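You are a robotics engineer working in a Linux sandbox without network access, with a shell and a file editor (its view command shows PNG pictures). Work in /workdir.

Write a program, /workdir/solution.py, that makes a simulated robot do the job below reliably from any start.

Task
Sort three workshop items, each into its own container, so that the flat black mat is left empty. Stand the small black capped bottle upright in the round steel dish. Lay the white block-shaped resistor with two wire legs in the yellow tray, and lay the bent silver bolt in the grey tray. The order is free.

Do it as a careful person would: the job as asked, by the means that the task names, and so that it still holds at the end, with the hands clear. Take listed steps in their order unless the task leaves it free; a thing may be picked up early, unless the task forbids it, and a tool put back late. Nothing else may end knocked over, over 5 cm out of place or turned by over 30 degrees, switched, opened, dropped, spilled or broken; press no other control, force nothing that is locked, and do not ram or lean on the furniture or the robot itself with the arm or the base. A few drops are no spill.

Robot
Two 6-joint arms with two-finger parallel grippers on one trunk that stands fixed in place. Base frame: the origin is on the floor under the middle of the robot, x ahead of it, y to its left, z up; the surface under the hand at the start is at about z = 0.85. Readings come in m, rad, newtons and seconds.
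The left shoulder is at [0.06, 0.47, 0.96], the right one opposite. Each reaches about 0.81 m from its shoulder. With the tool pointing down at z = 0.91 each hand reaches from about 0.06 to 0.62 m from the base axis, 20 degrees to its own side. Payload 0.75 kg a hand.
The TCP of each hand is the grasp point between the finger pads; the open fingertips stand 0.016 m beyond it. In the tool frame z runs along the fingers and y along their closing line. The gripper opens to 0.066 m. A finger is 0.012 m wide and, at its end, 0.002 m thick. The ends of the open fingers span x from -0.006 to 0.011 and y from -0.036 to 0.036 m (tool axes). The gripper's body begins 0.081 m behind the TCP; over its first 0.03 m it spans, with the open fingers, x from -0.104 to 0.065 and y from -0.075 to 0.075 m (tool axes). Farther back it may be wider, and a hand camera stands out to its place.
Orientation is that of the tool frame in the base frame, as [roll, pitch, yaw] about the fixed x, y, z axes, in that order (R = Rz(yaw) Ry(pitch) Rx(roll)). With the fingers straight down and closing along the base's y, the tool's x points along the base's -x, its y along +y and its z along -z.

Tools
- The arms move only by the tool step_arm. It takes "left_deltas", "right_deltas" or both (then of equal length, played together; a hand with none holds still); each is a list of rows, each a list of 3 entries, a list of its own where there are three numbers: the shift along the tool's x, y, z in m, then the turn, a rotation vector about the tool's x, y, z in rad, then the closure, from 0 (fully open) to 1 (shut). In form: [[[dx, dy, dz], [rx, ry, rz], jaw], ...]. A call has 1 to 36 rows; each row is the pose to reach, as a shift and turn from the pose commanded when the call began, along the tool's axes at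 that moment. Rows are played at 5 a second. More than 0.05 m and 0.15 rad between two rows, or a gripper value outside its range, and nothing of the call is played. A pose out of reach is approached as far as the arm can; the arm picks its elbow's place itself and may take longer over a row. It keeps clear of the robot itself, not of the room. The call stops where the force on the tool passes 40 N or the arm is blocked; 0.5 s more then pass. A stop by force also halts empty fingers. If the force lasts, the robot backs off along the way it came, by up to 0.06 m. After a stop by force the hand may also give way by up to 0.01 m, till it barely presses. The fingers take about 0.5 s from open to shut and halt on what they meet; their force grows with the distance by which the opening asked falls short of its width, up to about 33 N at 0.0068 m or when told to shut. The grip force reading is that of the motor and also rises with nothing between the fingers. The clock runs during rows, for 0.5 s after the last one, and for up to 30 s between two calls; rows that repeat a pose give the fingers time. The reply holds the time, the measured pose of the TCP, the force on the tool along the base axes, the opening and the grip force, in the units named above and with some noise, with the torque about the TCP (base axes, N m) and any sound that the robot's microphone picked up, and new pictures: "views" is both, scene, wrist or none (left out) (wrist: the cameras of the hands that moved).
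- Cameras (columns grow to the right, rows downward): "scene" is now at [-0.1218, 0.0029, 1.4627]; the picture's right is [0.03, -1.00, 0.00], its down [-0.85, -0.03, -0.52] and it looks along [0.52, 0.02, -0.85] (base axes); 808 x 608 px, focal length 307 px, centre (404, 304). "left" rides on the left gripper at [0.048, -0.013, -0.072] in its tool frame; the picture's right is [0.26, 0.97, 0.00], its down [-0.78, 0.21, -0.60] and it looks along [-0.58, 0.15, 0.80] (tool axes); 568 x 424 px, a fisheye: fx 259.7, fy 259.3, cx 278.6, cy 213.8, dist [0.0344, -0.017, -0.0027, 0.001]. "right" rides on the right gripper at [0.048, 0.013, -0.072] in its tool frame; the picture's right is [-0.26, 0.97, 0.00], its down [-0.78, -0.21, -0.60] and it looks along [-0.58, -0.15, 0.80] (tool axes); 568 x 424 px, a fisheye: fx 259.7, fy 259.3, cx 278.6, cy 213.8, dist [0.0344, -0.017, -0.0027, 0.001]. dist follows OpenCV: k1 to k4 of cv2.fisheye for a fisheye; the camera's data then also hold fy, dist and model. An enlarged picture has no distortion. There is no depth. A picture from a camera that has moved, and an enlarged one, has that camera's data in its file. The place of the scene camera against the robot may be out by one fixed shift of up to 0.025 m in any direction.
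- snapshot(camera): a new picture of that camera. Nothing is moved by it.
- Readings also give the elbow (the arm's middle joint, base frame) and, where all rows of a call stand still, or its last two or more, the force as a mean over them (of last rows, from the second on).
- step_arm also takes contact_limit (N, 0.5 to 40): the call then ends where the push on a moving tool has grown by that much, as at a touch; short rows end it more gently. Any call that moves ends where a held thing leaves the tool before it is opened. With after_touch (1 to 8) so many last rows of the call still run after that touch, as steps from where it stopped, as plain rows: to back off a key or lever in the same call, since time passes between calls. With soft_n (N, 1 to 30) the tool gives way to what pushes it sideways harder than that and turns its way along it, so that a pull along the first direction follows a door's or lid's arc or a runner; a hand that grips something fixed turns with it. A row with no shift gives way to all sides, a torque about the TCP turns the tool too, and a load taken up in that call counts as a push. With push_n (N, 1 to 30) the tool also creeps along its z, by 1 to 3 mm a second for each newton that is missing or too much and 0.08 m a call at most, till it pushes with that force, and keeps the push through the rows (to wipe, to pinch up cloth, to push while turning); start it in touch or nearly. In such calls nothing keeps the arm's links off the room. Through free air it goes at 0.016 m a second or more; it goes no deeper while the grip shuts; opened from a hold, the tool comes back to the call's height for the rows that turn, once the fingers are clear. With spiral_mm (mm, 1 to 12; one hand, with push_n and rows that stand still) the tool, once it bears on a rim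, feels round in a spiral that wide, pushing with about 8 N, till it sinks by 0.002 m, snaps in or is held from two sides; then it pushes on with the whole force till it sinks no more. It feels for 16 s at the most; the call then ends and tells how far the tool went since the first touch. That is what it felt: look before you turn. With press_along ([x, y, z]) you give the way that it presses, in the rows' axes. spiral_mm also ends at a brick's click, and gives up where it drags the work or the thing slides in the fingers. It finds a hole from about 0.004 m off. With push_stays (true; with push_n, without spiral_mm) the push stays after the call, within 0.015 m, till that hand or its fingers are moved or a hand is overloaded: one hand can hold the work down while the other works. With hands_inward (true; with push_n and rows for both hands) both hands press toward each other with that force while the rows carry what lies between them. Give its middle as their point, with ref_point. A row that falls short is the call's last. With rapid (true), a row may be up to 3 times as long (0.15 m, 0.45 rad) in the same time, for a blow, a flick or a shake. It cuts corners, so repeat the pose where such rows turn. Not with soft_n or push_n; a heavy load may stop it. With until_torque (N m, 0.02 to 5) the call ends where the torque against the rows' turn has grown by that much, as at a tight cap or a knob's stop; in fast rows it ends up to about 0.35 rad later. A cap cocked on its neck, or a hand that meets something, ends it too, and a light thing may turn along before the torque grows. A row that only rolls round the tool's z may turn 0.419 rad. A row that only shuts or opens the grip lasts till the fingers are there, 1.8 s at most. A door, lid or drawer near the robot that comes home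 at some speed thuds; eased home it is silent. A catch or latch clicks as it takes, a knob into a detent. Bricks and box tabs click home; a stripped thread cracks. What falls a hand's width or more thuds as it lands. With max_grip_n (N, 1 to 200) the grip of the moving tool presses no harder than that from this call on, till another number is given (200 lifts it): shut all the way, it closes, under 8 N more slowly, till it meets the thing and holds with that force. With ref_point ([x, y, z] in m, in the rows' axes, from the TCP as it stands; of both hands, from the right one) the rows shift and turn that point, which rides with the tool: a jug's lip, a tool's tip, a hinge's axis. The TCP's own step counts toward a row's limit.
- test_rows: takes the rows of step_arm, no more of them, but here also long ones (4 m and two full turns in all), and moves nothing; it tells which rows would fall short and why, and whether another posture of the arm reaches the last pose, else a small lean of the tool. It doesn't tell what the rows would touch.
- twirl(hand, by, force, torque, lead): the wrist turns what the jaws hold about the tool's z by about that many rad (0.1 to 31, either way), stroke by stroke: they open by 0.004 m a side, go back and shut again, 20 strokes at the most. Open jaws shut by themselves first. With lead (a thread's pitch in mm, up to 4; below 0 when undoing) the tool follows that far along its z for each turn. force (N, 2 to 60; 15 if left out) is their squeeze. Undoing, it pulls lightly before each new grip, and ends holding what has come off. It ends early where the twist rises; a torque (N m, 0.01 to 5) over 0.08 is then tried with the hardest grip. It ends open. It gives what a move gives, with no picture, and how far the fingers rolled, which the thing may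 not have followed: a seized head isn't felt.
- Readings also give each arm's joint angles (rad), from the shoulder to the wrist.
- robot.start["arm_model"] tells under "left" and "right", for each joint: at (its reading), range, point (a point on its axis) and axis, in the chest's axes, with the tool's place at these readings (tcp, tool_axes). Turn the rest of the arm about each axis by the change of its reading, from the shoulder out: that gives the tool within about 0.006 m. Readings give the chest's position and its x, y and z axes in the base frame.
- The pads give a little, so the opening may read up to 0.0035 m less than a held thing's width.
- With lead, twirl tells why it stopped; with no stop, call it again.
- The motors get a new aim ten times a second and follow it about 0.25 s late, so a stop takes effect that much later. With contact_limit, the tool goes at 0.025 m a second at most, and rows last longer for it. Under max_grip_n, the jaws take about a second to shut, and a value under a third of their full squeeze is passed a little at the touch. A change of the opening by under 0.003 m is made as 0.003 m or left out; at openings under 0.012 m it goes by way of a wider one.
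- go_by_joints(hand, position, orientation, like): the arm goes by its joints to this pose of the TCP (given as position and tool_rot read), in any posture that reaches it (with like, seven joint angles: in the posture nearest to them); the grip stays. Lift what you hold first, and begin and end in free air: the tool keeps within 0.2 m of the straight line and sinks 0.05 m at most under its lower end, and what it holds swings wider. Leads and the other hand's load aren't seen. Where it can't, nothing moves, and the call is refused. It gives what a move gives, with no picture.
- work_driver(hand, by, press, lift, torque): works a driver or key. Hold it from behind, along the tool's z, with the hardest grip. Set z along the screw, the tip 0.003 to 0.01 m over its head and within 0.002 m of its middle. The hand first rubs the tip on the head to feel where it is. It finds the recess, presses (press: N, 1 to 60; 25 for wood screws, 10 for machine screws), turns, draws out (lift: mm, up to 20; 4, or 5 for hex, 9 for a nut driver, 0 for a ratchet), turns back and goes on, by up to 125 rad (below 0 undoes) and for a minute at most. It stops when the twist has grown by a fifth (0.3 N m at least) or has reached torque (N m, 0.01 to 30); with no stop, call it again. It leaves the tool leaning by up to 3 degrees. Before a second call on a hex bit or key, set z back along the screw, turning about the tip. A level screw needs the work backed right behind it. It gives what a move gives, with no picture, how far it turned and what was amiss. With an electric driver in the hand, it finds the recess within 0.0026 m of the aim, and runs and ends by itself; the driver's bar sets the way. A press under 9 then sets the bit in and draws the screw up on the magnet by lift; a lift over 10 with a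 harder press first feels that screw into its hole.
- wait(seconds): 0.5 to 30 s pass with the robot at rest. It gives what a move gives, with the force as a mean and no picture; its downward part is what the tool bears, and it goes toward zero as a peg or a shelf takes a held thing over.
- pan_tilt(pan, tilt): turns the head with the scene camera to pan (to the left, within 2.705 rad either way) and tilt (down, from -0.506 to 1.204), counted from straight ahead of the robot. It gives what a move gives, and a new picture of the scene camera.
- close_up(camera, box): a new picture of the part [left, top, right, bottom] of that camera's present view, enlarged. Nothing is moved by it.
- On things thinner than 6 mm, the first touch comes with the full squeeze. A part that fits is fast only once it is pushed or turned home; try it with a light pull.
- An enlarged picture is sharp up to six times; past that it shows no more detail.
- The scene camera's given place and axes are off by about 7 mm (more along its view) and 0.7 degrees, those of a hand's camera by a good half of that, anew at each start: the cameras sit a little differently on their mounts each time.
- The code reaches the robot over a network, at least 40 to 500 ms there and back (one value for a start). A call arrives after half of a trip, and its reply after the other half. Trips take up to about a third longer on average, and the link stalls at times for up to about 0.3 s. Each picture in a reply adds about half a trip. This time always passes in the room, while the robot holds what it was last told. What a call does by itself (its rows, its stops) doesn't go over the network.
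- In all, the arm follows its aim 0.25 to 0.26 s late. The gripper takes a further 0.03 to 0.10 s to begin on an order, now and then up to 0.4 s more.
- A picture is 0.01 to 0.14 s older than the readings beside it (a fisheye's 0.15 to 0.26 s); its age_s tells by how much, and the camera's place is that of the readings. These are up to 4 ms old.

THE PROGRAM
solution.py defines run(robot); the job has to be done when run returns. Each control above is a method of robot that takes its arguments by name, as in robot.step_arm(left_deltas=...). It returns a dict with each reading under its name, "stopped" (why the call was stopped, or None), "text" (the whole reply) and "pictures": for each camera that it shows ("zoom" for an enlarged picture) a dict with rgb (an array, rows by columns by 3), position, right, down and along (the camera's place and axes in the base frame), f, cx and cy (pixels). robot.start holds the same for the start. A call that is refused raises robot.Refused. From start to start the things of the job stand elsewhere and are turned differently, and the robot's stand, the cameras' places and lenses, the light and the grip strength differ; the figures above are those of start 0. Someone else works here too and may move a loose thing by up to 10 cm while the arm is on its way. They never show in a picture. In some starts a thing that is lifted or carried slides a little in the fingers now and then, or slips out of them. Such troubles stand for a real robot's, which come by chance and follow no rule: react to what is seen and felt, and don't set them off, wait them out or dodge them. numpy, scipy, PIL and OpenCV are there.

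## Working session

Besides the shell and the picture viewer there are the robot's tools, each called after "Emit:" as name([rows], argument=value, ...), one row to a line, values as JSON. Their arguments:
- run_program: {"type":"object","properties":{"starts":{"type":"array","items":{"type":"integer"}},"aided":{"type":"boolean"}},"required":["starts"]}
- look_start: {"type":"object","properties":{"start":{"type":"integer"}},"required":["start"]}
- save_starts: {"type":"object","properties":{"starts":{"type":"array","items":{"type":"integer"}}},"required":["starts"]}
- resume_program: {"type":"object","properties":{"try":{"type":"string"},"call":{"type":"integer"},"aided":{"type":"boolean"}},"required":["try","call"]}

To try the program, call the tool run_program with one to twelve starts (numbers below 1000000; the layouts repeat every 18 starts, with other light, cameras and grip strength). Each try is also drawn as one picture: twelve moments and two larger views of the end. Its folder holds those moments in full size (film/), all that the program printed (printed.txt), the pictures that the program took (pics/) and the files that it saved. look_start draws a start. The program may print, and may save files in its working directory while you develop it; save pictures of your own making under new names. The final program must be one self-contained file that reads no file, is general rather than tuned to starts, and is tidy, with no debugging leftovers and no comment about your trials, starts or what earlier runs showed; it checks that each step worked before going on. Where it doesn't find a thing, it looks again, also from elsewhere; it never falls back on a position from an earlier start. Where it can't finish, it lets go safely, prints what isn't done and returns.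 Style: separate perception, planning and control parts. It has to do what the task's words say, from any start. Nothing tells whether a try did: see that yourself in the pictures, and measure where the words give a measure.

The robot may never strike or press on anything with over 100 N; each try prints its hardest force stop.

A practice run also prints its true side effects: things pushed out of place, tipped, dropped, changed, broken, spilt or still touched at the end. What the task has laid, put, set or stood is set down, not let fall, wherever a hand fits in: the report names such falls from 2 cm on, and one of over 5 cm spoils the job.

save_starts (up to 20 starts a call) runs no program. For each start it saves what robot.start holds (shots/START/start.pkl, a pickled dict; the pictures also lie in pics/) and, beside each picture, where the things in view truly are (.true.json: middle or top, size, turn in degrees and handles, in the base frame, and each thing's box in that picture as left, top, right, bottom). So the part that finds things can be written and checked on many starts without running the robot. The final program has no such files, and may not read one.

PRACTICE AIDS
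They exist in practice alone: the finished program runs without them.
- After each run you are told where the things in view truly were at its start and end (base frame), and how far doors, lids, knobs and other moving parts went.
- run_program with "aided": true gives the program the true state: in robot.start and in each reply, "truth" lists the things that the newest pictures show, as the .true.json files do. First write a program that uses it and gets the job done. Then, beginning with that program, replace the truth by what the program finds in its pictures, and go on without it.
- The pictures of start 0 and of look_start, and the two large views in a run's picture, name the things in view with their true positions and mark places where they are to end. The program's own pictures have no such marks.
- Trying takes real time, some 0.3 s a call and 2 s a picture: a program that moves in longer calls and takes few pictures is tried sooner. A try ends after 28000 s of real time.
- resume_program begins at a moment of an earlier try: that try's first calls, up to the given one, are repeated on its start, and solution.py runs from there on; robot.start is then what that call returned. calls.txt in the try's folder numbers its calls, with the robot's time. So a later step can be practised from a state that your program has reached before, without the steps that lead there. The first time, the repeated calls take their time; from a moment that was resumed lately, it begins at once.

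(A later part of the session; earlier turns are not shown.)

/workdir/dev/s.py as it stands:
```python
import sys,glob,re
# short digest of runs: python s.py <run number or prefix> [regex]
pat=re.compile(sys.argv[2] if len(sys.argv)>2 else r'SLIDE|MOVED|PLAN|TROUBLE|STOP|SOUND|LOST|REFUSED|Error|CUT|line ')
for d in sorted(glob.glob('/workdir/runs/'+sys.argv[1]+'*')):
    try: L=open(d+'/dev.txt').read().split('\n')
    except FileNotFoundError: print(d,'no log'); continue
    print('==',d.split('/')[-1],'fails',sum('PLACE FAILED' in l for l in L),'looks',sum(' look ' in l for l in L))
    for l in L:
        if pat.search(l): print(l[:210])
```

Emit:
run_program(starts=[48,49,50,51,52,53,54,55,56,57], aided=true)

```text
start 48: the program ran to its end; ended at 205 s after 127 calls; force stops 0; side effects: none; picture: runs/008_start48/film.png
truly, at the start (base frame, m): flux bottle middle [0.4, -0.02, 0.887], turned -90.0 degrees; dish top [0.309, 0.121, 0.864], turned -93.0 degrees; power resistor middle [0.33, -0.021, 0.863], turned -131.0 degrees; parts tray top [0.416, -0.178, 0.852], turned -13.0 degrees; bent bolt middle [0.35, -0.085, 0.863], turned -90.0 degrees; scrap tray top [0.274, -0.293, 0.852], turned -4.0 degrees; flux bottle cap middle [0.4, -0.02, 0.911], turned -90.0 degrees; steel parts dish middle [0.309, 0.121, 0.871], turned -93.0 degrees; new carbon filter middle [0.36, -0.05, 0.854], turned -90.0 degrees; ribbon cable middle [0.469, 0.05, 0.866], turned to -0.0 degrees (shut 0.0, open 40.0); ribbon cable middle [0.51, 0.012, 0.911], turned to -0.0 degrees (shut 0.0, open 40.0); scrap tray middle [0.274, -0.293, 0.86], turned -4.0 degrees; capacitor middle [0.386, -0.184, 0.857], turned -21.0 degrees; capacitor middle [0.39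, -0.156, 0.857], turned -8.0 degrees; parts tray middle [0.416, -0.178, 0.86], turned -13.0 degrees; brass standoff middle [0.436, -0.199, 0.854], turned 7.0 degrees
truly, at the end (base frame, m): flux bottle middle [0.31, 0.119, 0.892], turned -91.0 degrees; dish top [0.309, 0.121, 0.864], turned -93.0 degrees; power resistor middle [0.421, -0.182, 0.856], turned 167.0 degrees; parts tray top [0.416, -0.179, 0.852], turned -13.0 degrees; bent bolt middle [0.273, -0.297, 0.856], turned -95.0 degrees; scrap tray top [0.274, -0.293, 0.852], turned -4.0 degrees; case lid middle [0.365, 0.68, 0.853], turned -78.0 degrees; board brush middle [0.366, -0.69, 0.858], turned -10.0 degrees; brass wool middle [0.488, -0.585, 0.871], slid to -0.0 (shut 0.0, open 0.012); brass wool pot middle [0.488, -0.585, 0.865], turned -90.0 degrees; scrap tray middle [0.274, -0.293, 0.86], turned -4.0 degrees; probe lead middle [0.537, 0.495, 0.863]; solder dispenser middle [0.556, -0.455, 0.858], turned 10.0 degrees; spliced wire middle [0.47, -0.721, 0.852], turned -82.0 degrees; lamp board middle [0.515, -0.38, 0.859], turned -86.0 degrees; probe lead middle [0.537, 0.345, 0.863]
truly, parts that move: ribbon cable turns from 0 (shut) to 40 (open) degrees: -0 at the start, -0 to -0 on the way, -0 at the end; ribbon cable turns from 0 (shut) to 40 (open) degrees: -0 at the start, -0 to -0 on the way, -0 at the end; brass wool slides from 0 (shut) to 12 (open) mm: -0 at the start, -0 to -0 on the way, -0 at the end; wire loom turns from 0 (shut) to 40 (open) degrees: -0 at the start, -0 to -0 on the way, -0 at the end; ribbon cable turns from 0 (shut) to 40 (open) degrees: -0 at the start, -0 to -0 on the way, -0 at the end; mode dial turns from 0 (shut) to 270 (open) degrees: 0 at the start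, 0 to 0 on the way, 0 at the end; output board turns from 0 (shut) to 40 (open) degrees: 0 at the start, 0 to 0 on the way, 0 at the end; wire loom turns from 0 (shut) to 40 (open) degrees: 0 at the start, 0 to 0 on the way, 0 at the end
Looking again: the resistor is no longer where it was.
Done: all three items are in their containers.

start 49: the program ran to its end; ended at 207 s after 111 calls; force stops 0; side effects: none; picture: runs/008_start49/film.png
truly, at the start (base frame, m): flux bottle middle [0.45, 0.03, 0.887], turned -90.0 degrees; dish top [0.377, 0.162, 0.864], turned 6.0 degrees; power resistor middle [0.37, 0.029, 0.863], turned -137.0 degrees; parts tray top [0.358, -0.149, 0.852], turned 14.0 degrees; bent bolt middle [0.4, -0.035, 0.863], turned -90.0 degrees; scrap tray top [0.313, -0.264, 0.852], turned -152.0 degrees; case lid middle [0.415, 0.73, 0.853], turned -78.0 degrees; capacitor middle [0.325, -0.141, 0.857], turned 19.0 degrees; capacitor middle [0.334, -0.168, 0.857], turned 6.0 degrees; parts tray middle [0.358, -0.149, 0.86], turned 14.0 degrees; control knob middle [0.381, -0.128, 0.86], turned 14.0 degrees; brass standoff middle [0.385, -0.159, 0.854], turned 34.0 degrees; scrap tray middle [0.313, -0.264, 0.86], turned -152.0 degrees; flux bottle cap middle [0.45, 0.03, 0.911], turned -90.0 degrees; new carbon filter middle [0.41, 0.0, 0.854], turned -90.0 degrees; desoldering braid middle [0.561, -0.228, 0.854], turned 25.0 degrees
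truly, at the end (base frame, m): flux bottle middle [0.378, 0.163, 0.892], turned -90.0 degrees; dish top [0.377, 0.162, 0.864], turned 6.0 degrees; power resistor middle [0.365, -0.146, 0.856], turned -166.0 degrees; parts tray top [0.358, -0.149, 0.852], turned 14.0 degrees; bent bolt middle [0.316, -0.27, 0.856], turned -64.0 degrees; scrap tray top [0.313, -0.264, 0.852], turned -152.0 degrees; board brush middle [0.416, -0.64, 0.858], turned -10.0 degrees; scrap tray middle [0.313, -0.264, 0.86], turned -152.0 degrees; case lid middle [0.415, 0.73, 0.853], turned -78.0 degrees; brass wool middle [0.538, -0.535, 0.871], slid to -0.0 (shut 0.0, open 0.012); brass wool pot middle [0.538, -0.535, 0.865], turned -90.0 degrees; spliced wire middle [0.52, -0.672, 0.852], turned -82.0 degrees; probe lead middle [0.587, 0.545, 0.863]; solder dispenser middle [0.606, -0.405, 0.858], turned 10.0 degrees; probe lead middle [0.587, 0.395, 0.863]; lamp board middle [0.565, -0.33, 0.859], turned -86.0 degrees
truly, parts that move: output board turns from 0 (shut) to 40 (open) degrees: 0 at the start, 0 to 0 on the way, 0 at the end; brass wool slides from 0 (shut) to 12 (open) mm: -0 at the start, -0 to -0 on the way, -0 at the end; ribbon cable turns from 0 (shut) to 40 (open) degrees: -0 at the start, -0 to -0 on the way, -0 at the end; wire loom turns from 0 (shut) to 40 (open) degrees: 0 at the start, 0 to 0 on the way, 0 at the end; wire loom turns from 0 (shut) to 40 (open) degrees: -0 at the start, -0 to -0 on the way, -0 at the end; wire loom turns from 0 (shut) to 40 (open) degrees: 0 at the start, 0 to 0 on the way, 0 at the end; wire loom turns from 0 (shut) to 40 (open) degrees: 0 at the start, 0 to 0 on the way, 0 at the end; ribbon cable turns from 0 (shut) to 40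 (open) degrees: -0 at the start, -0 to -0 on the way, -0 at the end
Done: all three items are in their containers.

start 50: the program ran to its end; ended at 495 s after 309 calls; force stops 0; side effects: none; picture: runs/008_start50/film.png
truly, at the start (base frame, m): flux bottle middle [0.5, 0.03, 0.887], turned -90.0 degrees; dish top [0.407, 0.28, 0.864], turned 32.0 degrees; power resistor middle [0.413, -0.015, 0.863], turned 68.0 degrees; parts tray top [0.463, -0.122, 0.852], turned 170.0 degrees; bent bolt middle [0.485, -0.025, 0.863], turned -86.0 degrees; scrap tray top [0.379, -0.233, 0.852], turned -26.0 degrees; scrap tray middle [0.379, -0.233, 0.86], turned -26.0 degrees; control knob middle [0.433, -0.132, 0.86], turned 170.0 degrees; brass standoff middle [0.442, -0.102, 0.854], turned -170.0 degrees; parts tray middle [0.463, -0.122, 0.86], turned 170.0 degrees; capacitor middle [0.49, -0.142, 0.857], turned 175.0 degrees; capacitor middle [0.493, -0.114, 0.857], turned 162.0 degrees; new carbon filter middle [0.46, 0.0, 0.854], turned -90.0 degrees; flux bottle cap middle [0.5, 0.03, 0.911], turned -90.0 degrees; steel parts dish middle [0.407, 0.28, 0.871], turned 32.0 degrees; desoldering braid middle [0.611, -0.228, 0.854], turned 25.0 degrees
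truly, at the end (base frame, m): flux bottle middle [0.41, 0.277, 0.892], turned -79.0 degrees; dish top [0.407, 0.28, 0.864], turned 32.0 degrees; power resistor middle [0.333, -0.054, 0.854], turned 60.0 degrees; parts tray top [0.463, -0.122, 0.852], turned 170.0 degrees; bent bolt middle [0.378, -0.236, 0.856], turned -120.0 degrees; scrap tray top [0.379, -0.233, 0.852], turned -26.0 degrees; flux bottle cap middle [0.41, 0.277, 0.916], turned -79.0 degrees; board brush middle [0.466, -0.64, 0.858], turned -10.0 degrees; case lid middle [0.465, 0.73, 0.853], turned -78.0 degrees; steel parts dish middle [0.407, 0.28, 0.871], turned 32.0 degrees; scrap tray middle [0.379, -0.233, 0.86], turned -26.0 degrees; brass wool middle [0.588, -0.535, 0.871], slid to -0.0 (shut 0.0, open 0.012); brass wool pot middle [0.588, -0.535, 0.865], turned -90.0 degrees; spliced wire middle [0.57, -0.672, 0.852], turned -82.0 degrees; probe lead middle [0.637, 0.545, 0.863]
truly, parts that move: brass wool slides from 0 (shut) to 12 (open) mm: -0 at the start, -0 to -0 on the way, -0 at the end; ribbon cable turns from 0 (shut) to 40 (open) degrees: -0 at the start, -0 to -0 on the way, -0 at the end; output board turns from 0 (shut) to 40 (open) degrees: 0 at the start, 0 to 0 on the way, 0 at the end; mode dial turns from 0 (shut) to 270 (open) degrees: 0 at the start, 0 to 0 on the way, 0 at the end; wire loom turns from 0 (shut) to 40 (open) degrees: 0 at the start, 0 to 0 on the way, 0 at the end; ribbon cable turns from 0 (shut) to 40 (open) degrees: -0 at the start, -0 to -0 on the way, -0 at the end; ribbon cable turns from 0 (shut) to 40 (open) degrees: -0 at the start, -0 to -0 on the way, -0 at the end; wire loom turns from 0 (shut) to 40 (open) degrees: 0 at the start,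 0 to 0 on the way, 0 at the end
Not done: the resistor is not in the yellow tray.

start 51: the program ran to its end; ended at 181 s after 119 calls; force stops 0; side effects: none; picture: runs/008_start51/film.png
truly, at the start (base frame, m): flux bottle middle [0.5, -0.02, 0.887], turned -90.0 degrees; dish top [0.378, 0.112, 0.864], turned -5.0 degrees; power resistor middle [0.414, -0.03, 0.863], turned -152.0 degrees; parts tray top [0.503, -0.181, 0.852], turned -80.0 degrees; bent bolt middle [0.45, -0.085, 0.863], turned -90.0 degrees; scrap tray top [0.384, -0.299, 0.852], turned -126.0 degrees; case lid middle [0.465, 0.68, 0.853], turned -78.0 degrees; scrap tray middle [0.384, -0.299, 0.86], turned -126.0 degrees; capacitor middle [0.486, -0.156, 0.857], turned -88.0 degrees; flux bottle cap middle [0.5, -0.02, 0.911], turned -90.0 degrees; new carbon filter middle [0.46, -0.05, 0.854], turned -90.0 degrees; parts tray middle [0.503, -0.181, 0.86], turned -80.0 degrees; capacitor middle [0.513, -0.149, 0.857], turned -75.0 degrees; control knob middle [0.523, -0.206, 0.86], turned -80.0 degrees; steel parts dish middle [0.378, 0.112, 0.871], turned -5.0 degrees; stubby screwdriver middle [0.67, 0.74, 0.866], turned 10.0 degrees
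truly, at the end (base frame, m): flux bottle middle [0.386, 0.11, 0.892], turned -91.0 degrees; dish top [0.378, 0.112, 0.864], turned -5.0 degrees; power resistor middle [0.506, -0.18, 0.856], turned -86.0 degrees; parts tray top [0.498, -0.181, 0.852], turned -80.0 degrees; bent bolt middle [0.387, -0.303, 0.856], turned -38.0 degrees; scrap tray top [0.384, -0.299, 0.852], turned -126.0 degrees; scrap tray middle [0.384, -0.299, 0.86], turned -126.0 degrees; case lid middle [0.465, 0.68, 0.853], turned -78.0 degrees; board brush middle [0.466, -0.69, 0.858], turned -10.0 degrees; brass wool middle [0.588, -0.585, 0.871], slid to -0.0 (shut 0.0, open 0.012); brass wool pot middle [0.588, -0.585, 0.865], turned -90.0 degrees; probe lead middle [0.637, 0.495, 0.863]; spliced wire middle [0.57, -0.721, 0.852], turned -82.0 degrees; lamp board middle [0.615, -0.38, 0.859], turned -86.0 degrees; solder dispenser middle [0.656, -0.455, 0.858], turned 10.0 degrees; brass standoff middle [0.488, -0.207, 0.854], turned -59.0 degrees
truly, parts that move: brass wool slides from 0 (shut) to 12 (open) mm: -0 at the start, -0 to -0 on the way, -0 at the end; ribbon cable turns from 0 (shut) to 40 (open) degrees: -0 at the start, -0 to -0 on the way, -0 at the end; wire loom turns from 0 (shut) to 40 (open) degrees: 0 at the start, 0 to 0 on the way, 0 at the end; wire loom turns from 0 (shut) to 40 (open) degrees: -0 at the start, -0 to -0 on the way, -0 at the end; output board turns from 0 (shut) to 40 (open) degrees: 0 at the start, 0 to 0 on the way, 0 at the end; wire loom turns from 0 (shut) to 40 (open) degrees: 0 at the start, 0 to 0 on the way, 0 at the end; mode dial turns from 0 (shut) to 270 (open) degrees: 0 at the start, 0 to 0 on the way, 0 at the end; ribbon cable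 turns from 0 (shut) to 40 (open) degrees: -0 at the start, -0 to -0 on the way, -0 at the end
Done: all three items are in their containers.

start 52: the program ran to its end; ended at 197 s after 123 calls; force stops 0; side effects: none; picture: runs/008_start52/film.png
truly, at the start (base frame, m): flux bottle middle [0.45, -0.02, 0.887], turned -90.0 degrees; dish top [0.411, 0.232, 0.864], turned -88.0 degrees; power resistor middle [0.383, -0.029, 0.863], turned 0.0 degrees; parts tray top [0.46, -0.23, 0.852], turned -90.0 degrees; bent bolt middle [0.4, -0.085, 0.863], turned -90.0 degrees; scrap tray top [0.348, -0.342, 0.852], turned -178.0 degrees; case lid middle [0.415, 0.68, 0.853], turned -78.0 degrees; scrap tray middle [0.348, -0.342, 0.86], turned -178.0 degrees; brass standoff middle [0.444, -0.254, 0.854], turned -70.0 degrees; control knob middle [0.475, -0.258, 0.86], turned -90.0 degrees; parts tray middle [0.46, -0.23, 0.86], turned -90.0 degrees; capacitor middle [0.447, -0.202, 0.857], turned -98.0 degrees; capacitor middle [0.475, -0.2, 0.857], turned -85.0 degrees; desoldering braid middle [0.561, -0.278, 0.854], turned 25.0 degrees; stubby screwdriver middle [0.62, 0.74, 0.866], turned 10.0 degrees; lamp board middle [0.565, -0.38, 0.859], turned -86.0 degrees
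truly, at the end (base frame, m): flux bottle middle [0.421, 0.221, 0.892], turned -75.0 degrees; dish top [0.411, 0.232, 0.864], turned -88.0 degrees; power resistor middle [0.472, -0.231, 0.856], turned 87.0 degrees; parts tray top [0.46, -0.23, 0.852], turned -90.0 degrees; bent bolt middle [0.348, -0.345, 0.856], turned -91.0 degrees; scrap tray top [0.348, -0.342, 0.852], turned -178.0 degrees; scrap tray middle [0.348, -0.342, 0.86], turned -178.0 degrees; case lid middle [0.415, 0.68, 0.853], turned -78.0 degrees; board brush middle [0.416, -0.69, 0.858], turned -10.0 degrees; brass wool middle [0.538, -0.585, 0.871], slid to -0.0 (shut 0.0, open 0.012); brass wool pot middle [0.538, -0.585, 0.865], turned -90.0 degrees; flux bottle cap middle [0.421, 0.221, 0.916], turned -75.0 degrees; brass standoff middle [0.445, -0.255, 0.854], turned -70.0 degrees; steel parts dish middle [0.411, 0.232, 0.871], turned -88.0 degrees; spliced wire middle [0.52, -0.721, 0.852], turned -82.0 degrees; probe lead middle [0.587, 0.495, 0.863]
truly, parts that move: brass wool slides from 0 (shut) to 12 (open) mm: -0 at the start, -0 to -0 on the way, -0 at the end; ribbon cable turns from 0 (shut) to 40 (open) degrees: -0 at the start, -0 to -0 on the way, -0 at the end; output board turns from 0 (shut) to 40 (open) degrees: 0 at the start, 0 to 0 on the way, 0 at the end; ribbon cable turns from 0 (shut) to 40 (open) degrees: -0 at the start, -0 to -0 on the way, -0 at the end; ribbon cable turns from 0 (shut) to 40 (open) degrees: -0 at the start, -0 to -0 on the way, -0 at the end; wire loom turns from 0 (shut) to 40 (open) degrees: 0 at the start, 0 to 0 on the way, 0 at the end; mode dial turns from 0 (shut) to 270 (open) degrees: 0 at the start, 0 to 0 on the way, 0 at the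 end; wire loom turns from 0 (shut) to 40 (open) degrees: -0 at the start, -0 to -0 on the way, -0 at the end
Done: all three items are in their containers.

start 53: the program ran to its end; ended at 201 s after 118 calls; force stops 0; side effects: none; picture: runs/008_start53/film.png
truly, at the start (base frame, m): flux bottle middle [0.4, -0.02, 0.887], turned -90.0 degrees; dish top [0.299, 0.215, 0.864], turned -34.0 degrees; power resistor middle [0.325, -0.025, 0.863], turned -90.0 degrees; parts tray top [0.396, -0.311, 0.852], turned -168.0 degrees; bent bolt middle [0.35, -0.085, 0.863], turned -90.0 degrees; scrap tray top [0.235, -0.331, 0.852], turned 167.0 degrees; flux bottle cap middle [0.4, -0.02, 0.911], turned -90.0 degrees; new carbon filter middle [0.36, -0.05, 0.854], turned -90.0 degrees; steel parts dish middle [0.299, 0.215, 0.871], turned -34.0 degrees; brass standoff middle [0.369, -0.301, 0.854], turned -148.0 degrees; control knob middle [0.372, -0.332, 0.86], turned -168.0 degrees; ribbon cable middle [0.469, 0.05, 0.866], turned to -0.0 degrees (shut 0.0, open 40.0); parts tray middle [0.396, -0.311, 0.86], turned -168.0 degrees; capacitor middle [0.421, -0.293, 0.857], turned -176.0 degrees; ribbon cable middle [0.51, 0.012, 0.911], turned to -0.0 degrees (shut 0.0, open 40.0); capacitor middle [0.429, -0.32, 0.857], turned -163.0 degrees
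truly, at the end (base frame, m): flux bottle middle [0.297, 0.218, 0.892], turned -79.0 degrees; dish top [0.299, 0.215, 0.864], turned -34.0 degrees; power resistor middle [0.397, -0.311, 0.856], turned -167.0 degrees; parts tray top [0.396, -0.311, 0.852], turned -168.0 degrees; bent bolt middle [0.239, -0.328, 0.856], turned 76.0 degrees; scrap tray top [0.235, -0.331, 0.852], turned 168.0 degrees; case lid middle [0.365, 0.68, 0.853], turned -78.0 degrees; scrap tray middle [0.235, -0.331, 0.86], turned 168.0 degrees; brass wool middle [0.488, -0.585, 0.871], slid to -0.0 (shut 0.0, open 0.012); board brush middle [0.366, -0.69, 0.858], turned -10.0 degrees; control knob middle [0.372, -0.332, 0.86], turned -167.0 degrees; brass wool pot middle [0.488, -0.585, 0.865], turned -90.0 degrees; parts tray middle [0.396, -0.311, 0.86], turned -168.0 degrees; brass standoff middle [0.369, -0.301, 0.854], turned -148.0 degrees; capacitor middle [0.428, -0.319, 0.857], turned -163.0 degrees; flux bottle cap middle [0.297, 0.218, 0.916], turned -79.0 degrees
truly, parts that move: ribbon cable turns from 0 (shut) to 40 (open) degrees: -0 at the start, -0 to -0 on the way, -0 at the end; ribbon cable turns from 0 (shut) to 40 (open) degrees: -0 at the start, -0 to -0 on the way, -0 at the end; brass wool slides from 0 (shut) to 12 (open) mm: -0 at the start, -0 to -0 on the way, -0 at the end; wire loom turns from 0 (shut) to 40 (open) degrees: -0 at the start, -0 to -0 on the way, -0 at the end; output board turns from 0 (shut) to 40 (open) degrees: 0 at the start, 0 to 0 on the way, 0 at the end; mode dial turns from 0 (shut) to 270 (open) degrees: 0 at the start, 0 to 0 on the way, 0 at the end; wire loom turns from 0 (shut) to 40 (open) degrees: -0 at the start, -0 to -0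 on the way, -0 at the end; wire loom turns from 0 (shut) to 40 (open) degrees: 0 at the start, 0 to 0 on the way, 0 at the end
Done: all three items are in their containers.

start 54: the program ran to its end; ended at 223 s after 133 calls; force stops 0; side effects: tray capacitor was pushed out of place; picture: runs/008_start54/film.png
truly, at the start (base frame, m): flux bottle middle [0.4, 0.18, 0.887], turned -90.0 degrees; dish top [0.361, 0.398, 0.864], turned -83.0 degrees; power resistor middle [0.325, 0.175, 0.863], turned -90.0 degrees; parts tray top [0.414, -0.067, 0.852], turned -87.0 degrees; bent bolt middle [0.388, 0.115, 0.863], turned 81.0 degrees; scrap tray top [0.273, -0.112, 0.852], turned -31.0 degrees; scrap tray middle [0.273, -0.112, 0.86], turned -31.0 degrees; capacitor middle [0.4, -0.04, 0.857], turned -95.0 degrees; steel parts dish middle [0.361, 0.398, 0.871], turned -83.0 degrees; brass standoff middle [0.399, -0.092, 0.854], turned -67.0 degrees; parts tray middle [0.414, -0.067, 0.86], turned -87.0 degrees; capacitor middle [0.428, -0.036, 0.857], turned -82.0 degrees; control knob middle [0.43, -0.094, 0.86], turned -87.0 degrees; flux bottle cap middle [0.4, 0.18, 0.911], turned -90.0 degrees; battery middle [0.488, 0.412, 0.857], turned -10.0 degrees; ribbon cable middle [0.469, 0.25, 0.866], turned to -0.0 degrees (shut 0.0, open 40.0)
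truly, at the end (base frame, m): flux bottle middle [0.364, 0.397, 0.892], turned -60.0 degrees; dish top [0.361, 0.398, 0.864], turned -83.0 degrees; power resistor middle [0.424, -0.071, 0.856], turned 98.0 degrees; parts tray top [0.421, -0.068, 0.852], turned -87.0 degrees; bent bolt middle [0.27, -0.109, 0.856], turned 57.0 degrees; scrap tray top [0.268, -0.114, 0.852], turned -31.0 degrees; flux bottle cap middle [0.364, 0.397, 0.916], turned -60.0 degrees; board brush middle [0.366, -0.49, 0.858], turned -10.0 degrees; steel parts dish middle [0.361, 0.398, 0.871], turned -83.0 degrees; spliced wire middle [0.47, -0.521, 0.852], turned -82.0 degrees; battery middle [0.492, 0.442, 0.857], turned 7.0 degrees; battery middle [0.488, 0.412, 0.857], turned -10.0 degrees; used carbon filter middle [0.566, -0.61, 0.954], turned -90.0 degrees; brass wool middle [0.488, -0.385, 0.871], slid to -0.0 (shut 0.0, open 0.012); probe lead middle [0.537, 0.545, 0.863]; brass wool pot middle [0.488, -0.385, 0.865], turned -90.0 degrees
truly, parts that move: ribbon cable turns from 0 (shut) to 40 (open) degrees: -0 at the start, -0 to -0 on the way, -0 at the end; brass wool slides from 0 (shut) to 12 (open) mm: -0 at the start, -0 to -0 on the way, -0 at the end; fume fan switch turns from -12 (shut) to 12 (open) degrees: -12 at the start, -12 to -12 on the way, -12 at the end; ribbon cable turns from 0 (shut) to 40 (open) degrees: -0 at the start, -0 to -0 on the way, -0 at the end; ribbon cable turns from 0 (shut) to 40 (open) degrees: -0 at the start, -0 to -0 on the way, -0 at the end; wire loom turns from 0 (shut) to 40 (open) degrees: -0 at the start, -0 to -0 on the way, -0 at the end; wire loom turns from 0 (shut) to 40 (open) degrees: 0 at the start, 0 to 0 on the way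, 0 at the end; output board turns from 0 (shut) to 40 (open) degrees: 0 at the start, 0 to 0 on the way, 0 at the end
Looking again: the resistor lies otherwise than it seemed.
Done: all three items are in their containers.

start 55: the program ran to its end; ended at 186 s after 121 calls; force stops 0; side effects: none; picture: runs/008_start55/film.png
truly, at the start (base frame, m): flux bottle middle [0.4, 0.03, 0.887], turned -90.0 degrees; dish top [0.338, 0.227, 0.864], turned -79.0 degrees; power resistor middle [0.309, -0.025, 0.863], turned 78.0 degrees; parts tray top [0.397, -0.223, 0.852], turned -103.0 degrees; bent bolt middle [0.384, -0.03, 0.863], turned 109.0 degrees; scrap tray top [0.294, -0.272, 0.852], turned 92.0 degrees; flux bottle cap middle [0.4, 0.03, 0.911], turned -90.0 degrees; brass standoff middle [0.376, -0.243, 0.854], turned -83.0 degrees; control knob middle [0.405, -0.254, 0.86], turned -103.0 degrees; parts tray middle [0.397, -0.223, 0.86], turned -103.0 degrees; capacitor middle [0.391, -0.193, 0.857], turned -111.0 degrees; scrap tray middle [0.294, -0.272, 0.86], turned 92.0 degrees; capacitor middle [0.419, -0.197, 0.857], turned -98.0 degrees; new carbon filter middle [0.36, 0.0, 0.854], turned -90.0 degrees; desoldering braid middle [0.511, -0.228, 0.854], turned 25.0 degrees; steel parts dish middle [0.338, 0.227, 0.871], turned -79.0 degrees
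truly, at the end (base frame, m): flux bottle middle [0.338, 0.23, 0.892], turned -89.0 degrees; dish top [0.338, 0.227, 0.864], turned -79.0 degrees; power resistor middle [0.399, -0.226, 0.856], turned 77.0 degrees; parts tray top [0.397, -0.223, 0.852], turned -103.0 degrees; bent bolt middle [0.3, -0.273, 0.856], turned 0.0 degrees; scrap tray top [0.294, -0.272, 0.852], turned 92.0 degrees; board brush middle [0.366, -0.64, 0.858], turned -10.0 degrees; brass wool middle [0.488, -0.535, 0.871], slid to -0.0 (shut 0.0, open 0.012); brass wool pot middle [0.488, -0.535, 0.865], turned -90.0 degrees; scrap tray middle [0.294, -0.272, 0.86], turned 92.0 degrees; flux bottle cap middle [0.338, 0.23, 0.916], turned -89.0 degrees; case lid middle [0.365, 0.73, 0.853], turned -78.0 degrees; spliced wire middle [0.47, -0.671, 0.852], turned -82.0 degrees; probe lead middle [0.537, 0.545, 0.863]; steel parts dish middle [0.338, 0.227, 0.871], turned -79.0 degrees; control knob middle [0.405, -0.254, 0.86], turned -103.0 degrees
truly, parts that move: brass wool slides from 0 (shut) to 12 (open) mm: -0 at the start, -0 to -0 on the way, -0 at the end; ribbon cable turns from 0 (shut) to 40 (open) degrees: -0 at the start, -0 to -0 on the way, -0 at the end; output board turns from 0 (shut) to 40 (open) degrees: 0 at the start, 0 to 0 on the way, 0 at the end; wire loom turns from 0 (shut) to 40 (open) degrees: 0 at the start, 0 to 0 on the way, 0 at the end; wire loom turns from 0 (shut) to 40 (open) degrees: -0 at the start, -0 to -0 on the way, -0 at the end; wire loom turns from 0 (shut) to 40 (open) degrees: 0 at the start, 0 to 0 on the way, 0 at the end; wire loom turns from 0 (shut) to 40 (open) degrees: 0 at the start, 0 to 0 on the way, 0 at the end; mode dial turns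 from 0 (shut) to 270 (open) degrees: 0 at the start, 0 to 0 on the way, 0 at the end
Done: all three items are in their containers.

start 56: the program ran to its end; ended at 230 s after 132 calls; force stops 0; side effects: none; picture: runs/008_start56/film.png
truly, at the start (base frame, m): flux bottle middle [0.45, -0.02, 0.887], turned -90.0 degrees; dish top [0.36, 0.136, 0.864], turned 40.0 degrees; power resistor middle [0.387, -0.034, 0.863], turned 164.0 degrees; parts tray top [0.348, -0.193, 0.852], turned -104.0 degrees; bent bolt middle [0.4, -0.085, 0.863], turned -90.0 degrees; scrap tray top [0.35, -0.324, 0.852], turned -60.0 degrees; steel parts dish middle [0.36, 0.136, 0.871], turned 40.0 degrees; flux bottle cap middle [0.45, -0.02, 0.911], turned -90.0 degrees; brass standoff middle [0.327, -0.213, 0.854], turned -84.0 degrees; control knob middle [0.356, -0.224, 0.86], turned -104.0 degrees; parts tray middle [0.348, -0.193, 0.86], turned -104.0 degrees; capacitor middle [0.342, -0.163, 0.857], turned -112.0 degrees; new carbon filter middle [0.41, -0.05, 0.854], turned -90.0 degrees; capacitor middle [0.37, -0.167, 0.857], turned -99.0 degrees; scrap tray middle [0.35, -0.324, 0.86], turned -60.0 degrees; ribbon cable middle [0.519, 0.05, 0.866], turned to -0.0 degrees (shut 0.0, open 40.0)
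truly, at the end (base frame, m): flux bottle middle [0.364, 0.134, 0.892], turned -90.0 degrees; dish top [0.36, 0.136, 0.864], turned 41.0 degrees; power resistor middle [0.349, -0.198, 0.856], turned -104.0 degrees; parts tray top [0.348, -0.193, 0.852], turned -104.0 degrees; bent bolt middle [0.354, -0.324, 0.856], turned 28.0 degrees; scrap tray top [0.35, -0.324, 0.852], turned -60.0 degrees; scrap tray middle [0.35, -0.324, 0.86], turned -60.0 degrees; case lid middle [0.415, 0.68, 0.853], turned -78.0 degrees; board brush middle [0.416, -0.69, 0.858], turned -10.0 degrees; brass wool middle [0.538, -0.585, 0.871], slid to -0.0 (shut 0.0, open 0.012); brass wool pot middle [0.538, -0.585, 0.865], turned -90.0 degrees; control knob middle [0.356, -0.224, 0.86], turned -104.0 degrees; brass standoff middle [0.327, -0.213, 0.854], turned -84.0 degrees; probe lead middle [0.587, 0.495, 0.863]; solder dispenser middle [0.606, -0.455, 0.858], turned 10.0 degrees; lamp board middle [0.565, -0.38, 0.859], turned -86.0 degrees
truly, parts that move: ribbon cable turns from 0 (shut) to 40 (open) degrees: -0 at the start, -0 to -0 on the way, -0 at the end; brass wool slides from 0 (shut) to 12 (open) mm: -0 at the start, -0 to -0 on the way, -0 at the end; wire loom turns from 0 (shut) to 40 (open) degrees: -0 at the start, -0 to -0 on the way, -0 at the end; wire loom turns from 0 (shut) to 40 (open) degrees: 0 at the start, 0 to 0 on the way, 0 at the end; output board turns from 0 (shut) to 40 (open) degrees: 0 at the start, 0 to 0 on the way, 0 at the end; wire loom turns from 0 (shut) to 40 (open) degrees: 0 at the start, 0 to 0 on the way, 0 at the end; wire loom turns from 0 (shut) to 40 (open) degrees: 0 at the start, 0 to 0 on the way, -0 at the end; ribbon cable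 turns from 0 (shut) to 40 (open) degrees: -0 at the start, -0 to -0 on the way, -0 at the end
Looking again: the resistor is no longer where it was.
Done: all three items are in their containers.

start 57: the program ran to its end; ended at 205 s after 129 calls; force stops 0; side effects: none; picture: runs/008_start57/film.png
truly, at the start (base frame, m): flux bottle middle [0.45, 0.13, 0.887], turned -90.0 degrees; dish top [0.391, 0.34, 0.864], turned 92.0 degrees; power resistor middle [0.367, 0.135, 0.863], turned -81.0 degrees; parts tray top [0.459, -0.018, 0.852], turned 7.0 degrees; bent bolt middle [0.4, 0.065, 0.863], turned -90.0 degrees; scrap tray top [0.329, -0.09, 0.852], turned -25.0 degrees; scrap tray middle [0.329, -0.09, 0.86], turned -25.0 degrees; flux bottle cap middle [0.45, 0.13, 0.911], turned -90.0 degrees; capacitor middle [0.427, -0.006, 0.857], turned 12.0 degrees; capacitor middle [0.433, -0.034, 0.857], turned -1.0 degrees; parts tray middle [0.459, -0.018, 0.86], turned 7.0 degrees; new carbon filter middle [0.41, 0.1, 0.854], turned -90.0 degrees; control knob middle [0.485, 0.0, 0.86], turned 7.0 degrees; steel parts dish middle [0.391, 0.34, 0.871], turned 92.0 degrees; ribbon cable middle [0.56, 0.162, 0.911], turned to -0.0 degrees (shut 0.0, open 40.0); ribbon cable middle [0.519, 0.2, 0.866], turned to -0.0 degrees (shut 0.0, open 40.0)
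truly, at the end (base frame, m): flux bottle middle [0.39, 0.34, 0.892], turned -15.0 degrees; dish top [0.391, 0.34, 0.864], turned 92.0 degrees; power resistor middle [0.461, -0.019, 0.856], turned -172.0 degrees; parts tray top [0.459, -0.018, 0.852], turned 7.0 degrees; bent bolt middle [0.334, -0.091, 0.856], turned 62.0 degrees; scrap tray top [0.33, -0.094, 0.852], turned -25.0 degrees; flux bottle cap middle [0.39, 0.34, 0.916], turned -15.0 degrees; board brush middle [0.416, -0.54, 0.858], turned -10.0 degrees; steel parts dish middle [0.391, 0.34, 0.871], turned 92.0 degrees; spliced wire middle [0.52, -0.572, 0.852], turned -82.0 degrees; brass wool middle [0.538, -0.435, 0.871], slid to -0.0 (shut 0.0, open 0.012); brass wool pot middle [0.538, -0.435, 0.865], turned -90.0 degrees; battery middle [0.542, 0.392, 0.857], turned 7.0 degrees; probe lead middle [0.587, 0.495, 0.863]; battery middle [0.538, 0.362, 0.857], turned -10.0 degrees; used carbon filter middle [0.616, -0.66, 0.954], turned -90.0 degrees
truly, parts that move: ribbon cable turns from 0 (shut) to 40 (open) degrees: -0 at the start, -0 to -0 on the way, -0 at the end; ribbon cable turns from 0 (shut) to 40 (open) degrees: -0 at the start, -0 to -0 on the way, -0 at the end; output board turns from 0 (shut) to 40 (open) degrees: 0 at the start, 0 to 0 on the way, 0 at the end; brass wool slides from 0 (shut) to 12 (open) mm: -0 at the start, -0 to -0 on the way, -0 at the end; ribbon cable turns from 0 (shut) to 40 (open) degrees: -0 at the start, -0 to -0 on the way, -0 at the end; wire loom turns from 0 (shut) to 40 (open) degrees: -0 at the start, -0 to -0 on the way, -0 at the end; wire loom turns from 0 (shut) to 40 (open) degrees: 0 at the start, 0 to 0 on the way, 0 at the end; wire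 loom turns from 0 (shut) to 40 (open) degrees: 0 at the start, 0 to 0 on the way, 0 at the end
Done: all three items are in their containers.
```

```bash
cd /workdir; python dev/s.py 008 'SLIDE|MOVED|STOP|SOUND|REFUSED|Error|CUT|line ' | cut -c1-170; grep "PLAN" runs/008_start50/dev.txt | cut -c1-120 | head -6;  grep "PLAN" runs/008_start5[24]/dev.txt | cut -c14-140
```

```text
== 008_start48 fails 0 looks 33
== 008_start49 fails 0 looks 29
== 008_start50 fails 0 looks 81
[26 54s] SLIDE bottle world [  2.9   3.1 -19.6] tool [ 6.9  4.1 18.4] turn 1 tilt 0 3 op 33.8
== 008_start51 fails 0 looks 32
== 008_start52 fails 0 looks 34
== 008_start53 fails 0 looks 31
== 008_start54 fails 0 looks 33
== 008_start55 fails 0 looks 32
== 008_start56 fails 0 looks 35
== 008_start57 fails 0 looks 34
[109 181s] SLIDE resistor world [ 7.  -0.2  9.2] tool [-10.9  -1.8  -3.4] turn 1 tilt 6 4 op 7.8
[110 181s] SLIDE resistor world [-5.6 -0.1 -9.7] tool [10.3  0.8  4.1] turn 4 tilt 4 4 op 7.8
[8 11s] PLAN bottle left cost 0.91 0.49 lean 24 roll 0 steel dish [416.1 269.2 864. ] y15
[50 85s] PLAN bolt right cost 1.08 0.28 lean 18 roll 0 grey tray [ 386.3 -241.4  852. ] y-27
[84 134s] PLAN resistor right cost 0.12 4.62 lean 12 roll 0 None [330. -50. 850.] y60
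[119 192s] PLAN resistor right cost 0.00 5.01 lean 0 roll 0 None [320. -70. 850.] y60
[146 235s] PLAN resistor right cost 0.00 4.50 lean 0 roll 0 None [330. -50. 850.] y60
[172 277s] PLAN resistor right cost 0.00 5.01 lean 0 roll 0 None [320. -70. 850.] y60
t52/dev.txt:[8 9s] PLAN bottle left cost 0.76 0.76 lean 30 roll 0 steel dish [432.7 231.6 864. ] y15
t52/dev.txt:[52 89s] PLAN bolt right cost 0.03 0.01 lean 0 roll 0 grey tray [ 363.  -340.1  852. ] y1
t52/dev.txt:[90 145s] PLAN resistor right cost 1.64 2.76 lean 10 roll 10 yellow tray [ 485.2 -232.9  852. ] y-85
t54/dev.txt:[8 11s] PLAN bottle left cost 0.00 0.00 lean 0 roll 0 steel dish [356.6 406.8 864. ] y30
t54/dev.txt:[54 90s] PLAN bolt left cost 0.92 0.43 lean 12 roll 0 grey tray [ 264.9 -101.1  852. ] y149
t54/dev.txt:[89 146s] PLAN resistor left cost 0.49 1.19 lean 24 roll 0 yellow tray [409.1 -63.3 852. ] y-82
t54/dev.txt:[97 163s] PLAN resistor left cost 0.49 1.19 lean 24 roll 0 yellow tray [409.1 -63.3 852. ] y-82
```

```bash
cd /workdir; tail -42 runs/008_start54/dev.txt | cut -c1-140 | grep -v "truth [fbs]"; tail -38 runs/008_start52/dev.txt | cut -c1-140 | grep -v "truth [fbs]" | head -30
```

```text
[103 175s]  move l tip [358.2 141.  866.1] err [-0.4 -0.5 -0.3] 0.3deg F [-1.  3.  6.] op 26.3 
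[104 175s]  look l tip [357.7 140.9 865.9] shift [-0.1  0.4  0.1] 0.2deg bias [-8.9  3.8 -0.7] [-0.8 -0.4  1.7]
[104 175s]   follow  0.76 shift [0.1 0.1] -0.1deg
[105 177s]  move l tip [357.7 140.9 862.9] err [-0.2 -0.5  0.1] 0.2deg F [-3.  5.  4.] op 26.3 
[106 178s]  move l tip [357.4 140.4 861.7] err [ 0.1 -0.1  1. ] 0.1deg F [-1.  2.  5.] op 26.3 
[107 180s]  move l tip [357.6 140.3 860.7] err [ 0.1 -0.1  2. ] 0.0deg F [-7. 11.  5.] op 26.3 
[108 182s]  move l tip [357.7 140.2 859.6] err [0.2 0.  2.8] 0.1deg F [-1.  1.  9.] op 26.3 
[109 183s]  move l tip [357.9 140.2 858.8] err [ 0.2 -0.1  3.6] 0.2deg F [ 0. -1. 10.] op 26.3 
[110 185s]  move l tip [358.1 140.1 858. ] err [ 0.1 -0.1  4.4] 0.0deg F [-4.  6. 10.] op 26.3 
[111 187s]  move l tip [358.2 140.  857.2] err [0.1 0.  5.1] 0.1deg F [ 0. -2. 12.] op 26.3 
[111 187s]  lower touched left 0.6
[112 189s]  grip l 0.0 -> 7.8 25.8 tip [359.  139.4 862.1]
[113 194s]    truth power resistor [0.4, -0.016, 0.905] yaw 47.0 tilt 21 [0.89, 0.92]
[114 198s]    truth power resistor [0.418, -0.07, 0.896] yaw 98.0 tilt 1 [0.891, 0.901]
[114 198s]  move l tip [409.1 -63.3 889. ] err [2.7 0.1 2.9] 0.4deg F [-20.  24.  -2.] op 7.8 
[115 198s]  look l tip [409.7 -62.9 894.6] shift [-2.2  0.4  2.6] 0.9deg bias [-11.3   4.3   1.8] [-1.5 -0.7  2.2]
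[115 198s]   stays yellow tray 0.83
[116 198s]  look l tip [409.8 -63.  894.9] shift [ 0.1 -0.1  0.4] 0.1deg bias [-11.2   4.2   2.2] [-1.4 -0.7  2.2]
[117 201s]    truth power resistor [0.417, -0.073, 0.881] yaw 98.0 tilt 1 [0.877, 0.886]
[117 201s]  move l tip [409.1 -63.3 878.1] err [-0.9 -2.2  2. ] 0.4deg F [-21.  29.  -4.] op 7.8 
[118 201s]  look l tip [408.5 -65.5 880.1] shift [ 0.2  0.1 -0.1] 0.2deg bias [-10.9   4.2   2.1] [-1.2 -0.7  2.2]
[119 203s]    truth power resistor [0.417, -0.07, 0.864] yaw 98.0 tilt 1 [0.859, 0.869]
[119 203s]  move l tip [409.1 -63.3 863. ] err [0.1 0.4 0.1] 0.4deg F [ 3. -7.  6.] op 7.8 
[120 203s]  look l tip [409.4 -62.7 863.6] shift [0.2 0.1 0.5] 0.4deg bias [-10.8   4.3   2.6] [-1.4 -1.   2.3]
[121 205s]    truth power resistor [0.417, -0.07, 0.86] yaw 98.0 tilt 1 [0.855, 0.866]
[121 205s]  move l tip [409.4 -62.7 860.6] err [ 0.   0.6 -0.8] 0.2deg F [ 3. -4.  6.] op 7.8 
[122 206s]    truth power resistor [0.417, -0.07, 0.857] yaw 98.0 tilt 1 [0.852, 0.862]
[122 206s]  move l tip [409.4 -62.1 856.8] err [-0.1  0.1 -0.8] 0.4deg F [ 0. -0.  6.] op 7.8 
[123 207s]  move l tip [409.3 -62.  855.2] err [ 0.3 -0.8  0.8] 0.3deg F [ 11. -13.  10.] op 7.8 
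[124 209s]    truth power resistor [0.418, -0.071, 0.856] yaw 98.0 tilt 0 [0.852, 0.861]
[124 209s]    truth parts tray [0.415, -0.068, 0.86] yaw -87.0 tilt 0 [0.85, 0.87]
[124 209s]  move l tip [409.6 -62.8 854.4] err [ 0.5 -0.7  1.3] 0.3deg F [-5.  5.  7.] op 7.8 
[124 209s]  lower  left 0.4
[125 210s]    truth power resistor [0.424, -0.071, 0.856] yaw 98.0 tilt 0 [0.852, 0.861]
[125 210s]    truth parts tray [0.421, -0.069, 0.86] yaw -87.0 tilt 0 [0.85, 0.87]
[125 210s]  grip l 0.020999999999999998 -> 20.7 0.0 tip [410.1 -64.7 855.8]
[126 213s]  move l tip [410.1 -64.7 882.6] err [-0.1  1.  -4. ] 0.5deg F [ 6. -8. -6.] op 21.0 
[127 213s]  look l tip [410.  -63.5 878.1] shift [-0.   0.1 -0.5] 0.4deg bias [-10.8   4.4   2.2] [-1.3 -0.7  2.2]
[127 213s]   follow  0.79 shift [ 6.8 -1. ] -0.3deg
[128 216s]  move l tip [410.  -63.5 966.9] err [-10.3  14.5   0.7] 0.1deg F [ 6. -8. -6.] op 21.0 
[129 222s]  move l tip [ 266.3  520.  1084. ] err [0.6 0.2 2.4] 0.4deg F [ -8.  -3. -11.] op 21.0 
[133 223s] SCENE steel 0 0.72 [357 407 850] y0; yellow 0 0.78 [413 -62 850] y93; grey 0 0.89 [ 260 -107  850] y149; black 0 0.91 [370 161 85
[97 159s]   follow  0.77 shift [-0.1 -0. ] -0.0deg
[98 161s]  move r tip [400.5 -29.4 866.6] err [-0.2  0.1 -0.8] 0.5deg F [3. 5. 5.] op 26.2 
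[99 161s]  look r tip [400.4 -28.9 865.9] shift [0.  0.3 0.1] 0.1deg bias [20.6 -3.  -2. ] [-2.   0.  -0.9]
[99 161s]   follow  0.81 shift [0. 0.] 0.1deg
[100 162s]  move r tip [400.4 -28.9 863. ] err [ 2.  -0.1  2.9] 0.4deg F [0. 0. 7.] op 26.2 
[101 164s]  move r tip [402.5 -28.9 860.1] err [0.5 0.  2.1] 0.1deg F [-1. -1.  5.] op 26.2 
[101 164s]  lower  left 0.0
[102 166s]    truth power resistor [0.383, -0.029, 0.864] yaw -1.0 tilt 11 [0.859, 0.87]
[102 166s]  grip r 0.0 -> 7.8 32.7 tip [403.6 -27.8 861.1]
[103 171s]    truth power resistor [0.47, -0.237, 0.896] yaw 95.0 tilt 11 [0.89, 0.901]
[103 171s]  move r tip [ 485.2 -232.9  889. ] err [ 3.6 -2.8  1.3] 0.6deg F [-11.  -5.   0.] op 7.8 
[104 171s]  look r tip [ 485.3 -235.6  893.3] shift [-3.6  0.2  3. ] 0.8deg bias [17.3 -2.8  0.9] [-2.   0.8 -1.1]
[104 171s]   stays yellow tray 0.72
[105 171s]  look r tip [ 485.5 -235.6  893.3] shift [ 0.2  0.  -0. ] 0.1deg bias [17.5 -2.8  0.9] [-2.1  0.8 -1.1]
[106 173s]    truth power resistor [0.47, -0.232, 0.884] yaw 96.0 tilt 10 [0.879, 0.889]
[106 173s]  move r tip [ 485.2 -232.9  878.6] err [0.1 2.4 3. ] 0.4deg F [2. 1. 6.] op 7.8 
[107 173s]  look r tip [ 485.3 -230.6  881.7] shift [-0.  -0.2  0. ] 0.1deg bias [17.5 -2.9  0.9] [-2.2  0.9 -1.1]
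[108 176s]    truth power resistor [0.47, -0.232, 0.87] yaw 96.0 tilt 10 [0.863, 0.877]
[108 176s]  move r tip [ 485.2 -232.9  863. ] err [0.1 2.6 3.9] 0.5deg F [ 4.  4. 10.] op 7.8 
[109 176s]  look r tip [ 485.2 -230.4  867.1] shift [-0.  -0.2  0.3] 0.1deg bias [17.4 -3.1  1.2] [-2.   0.8 -1.1]
[110 177s]    truth power resistor [0.471, -0.232, 0.869] yaw 96.0 tilt 11 [0.86, 0.877]
[110 177s]  move r tip [ 485.2 -230.4  864.1] err [1.  0.1 1.9] 0.2deg F [ 2.  2. 11.] op 7.8 
[111 179s]    truth power resistor [0.471, -0.232, 0.866] yaw 97.0 tilt 16 [0.853, 0.879]
[111 179s]  move r tip [ 486.3 -230.2  861.1] err [ 0.4 -0.3  1.3] 0.2deg F [ 3.  2. 12.] op 7.8 
[112 181s]    truth power resistor [0.471, -0.232, 0.865] yaw 98.0 tilt 19 [0.851, 0.88]
[112 181s]  move r tip [ 486.7 -230.5  858.1] err [0.1 0.3 2.9] 0.0deg F [ 0.  1. 15.] op 7.8 
[113 183s]  move r tip [ 486.8 -230.2  855.1] err [0.2 0.  5.8] 0.2deg F [ 6.  4. 20.] op 7.8 
[113 183s]  lower touched left 5.1
[114 184s]    truth power resistor [0.473, -0.234, 0.866] yaw 98.0 tilt 19 [0.851, 0.88]
[114 184s]  move r tip [ 487.  -230.2  861.9] err [ 0.6 -1.8  0.1] 0.4deg F [ 0.  1. -4.] op 7.8 
```

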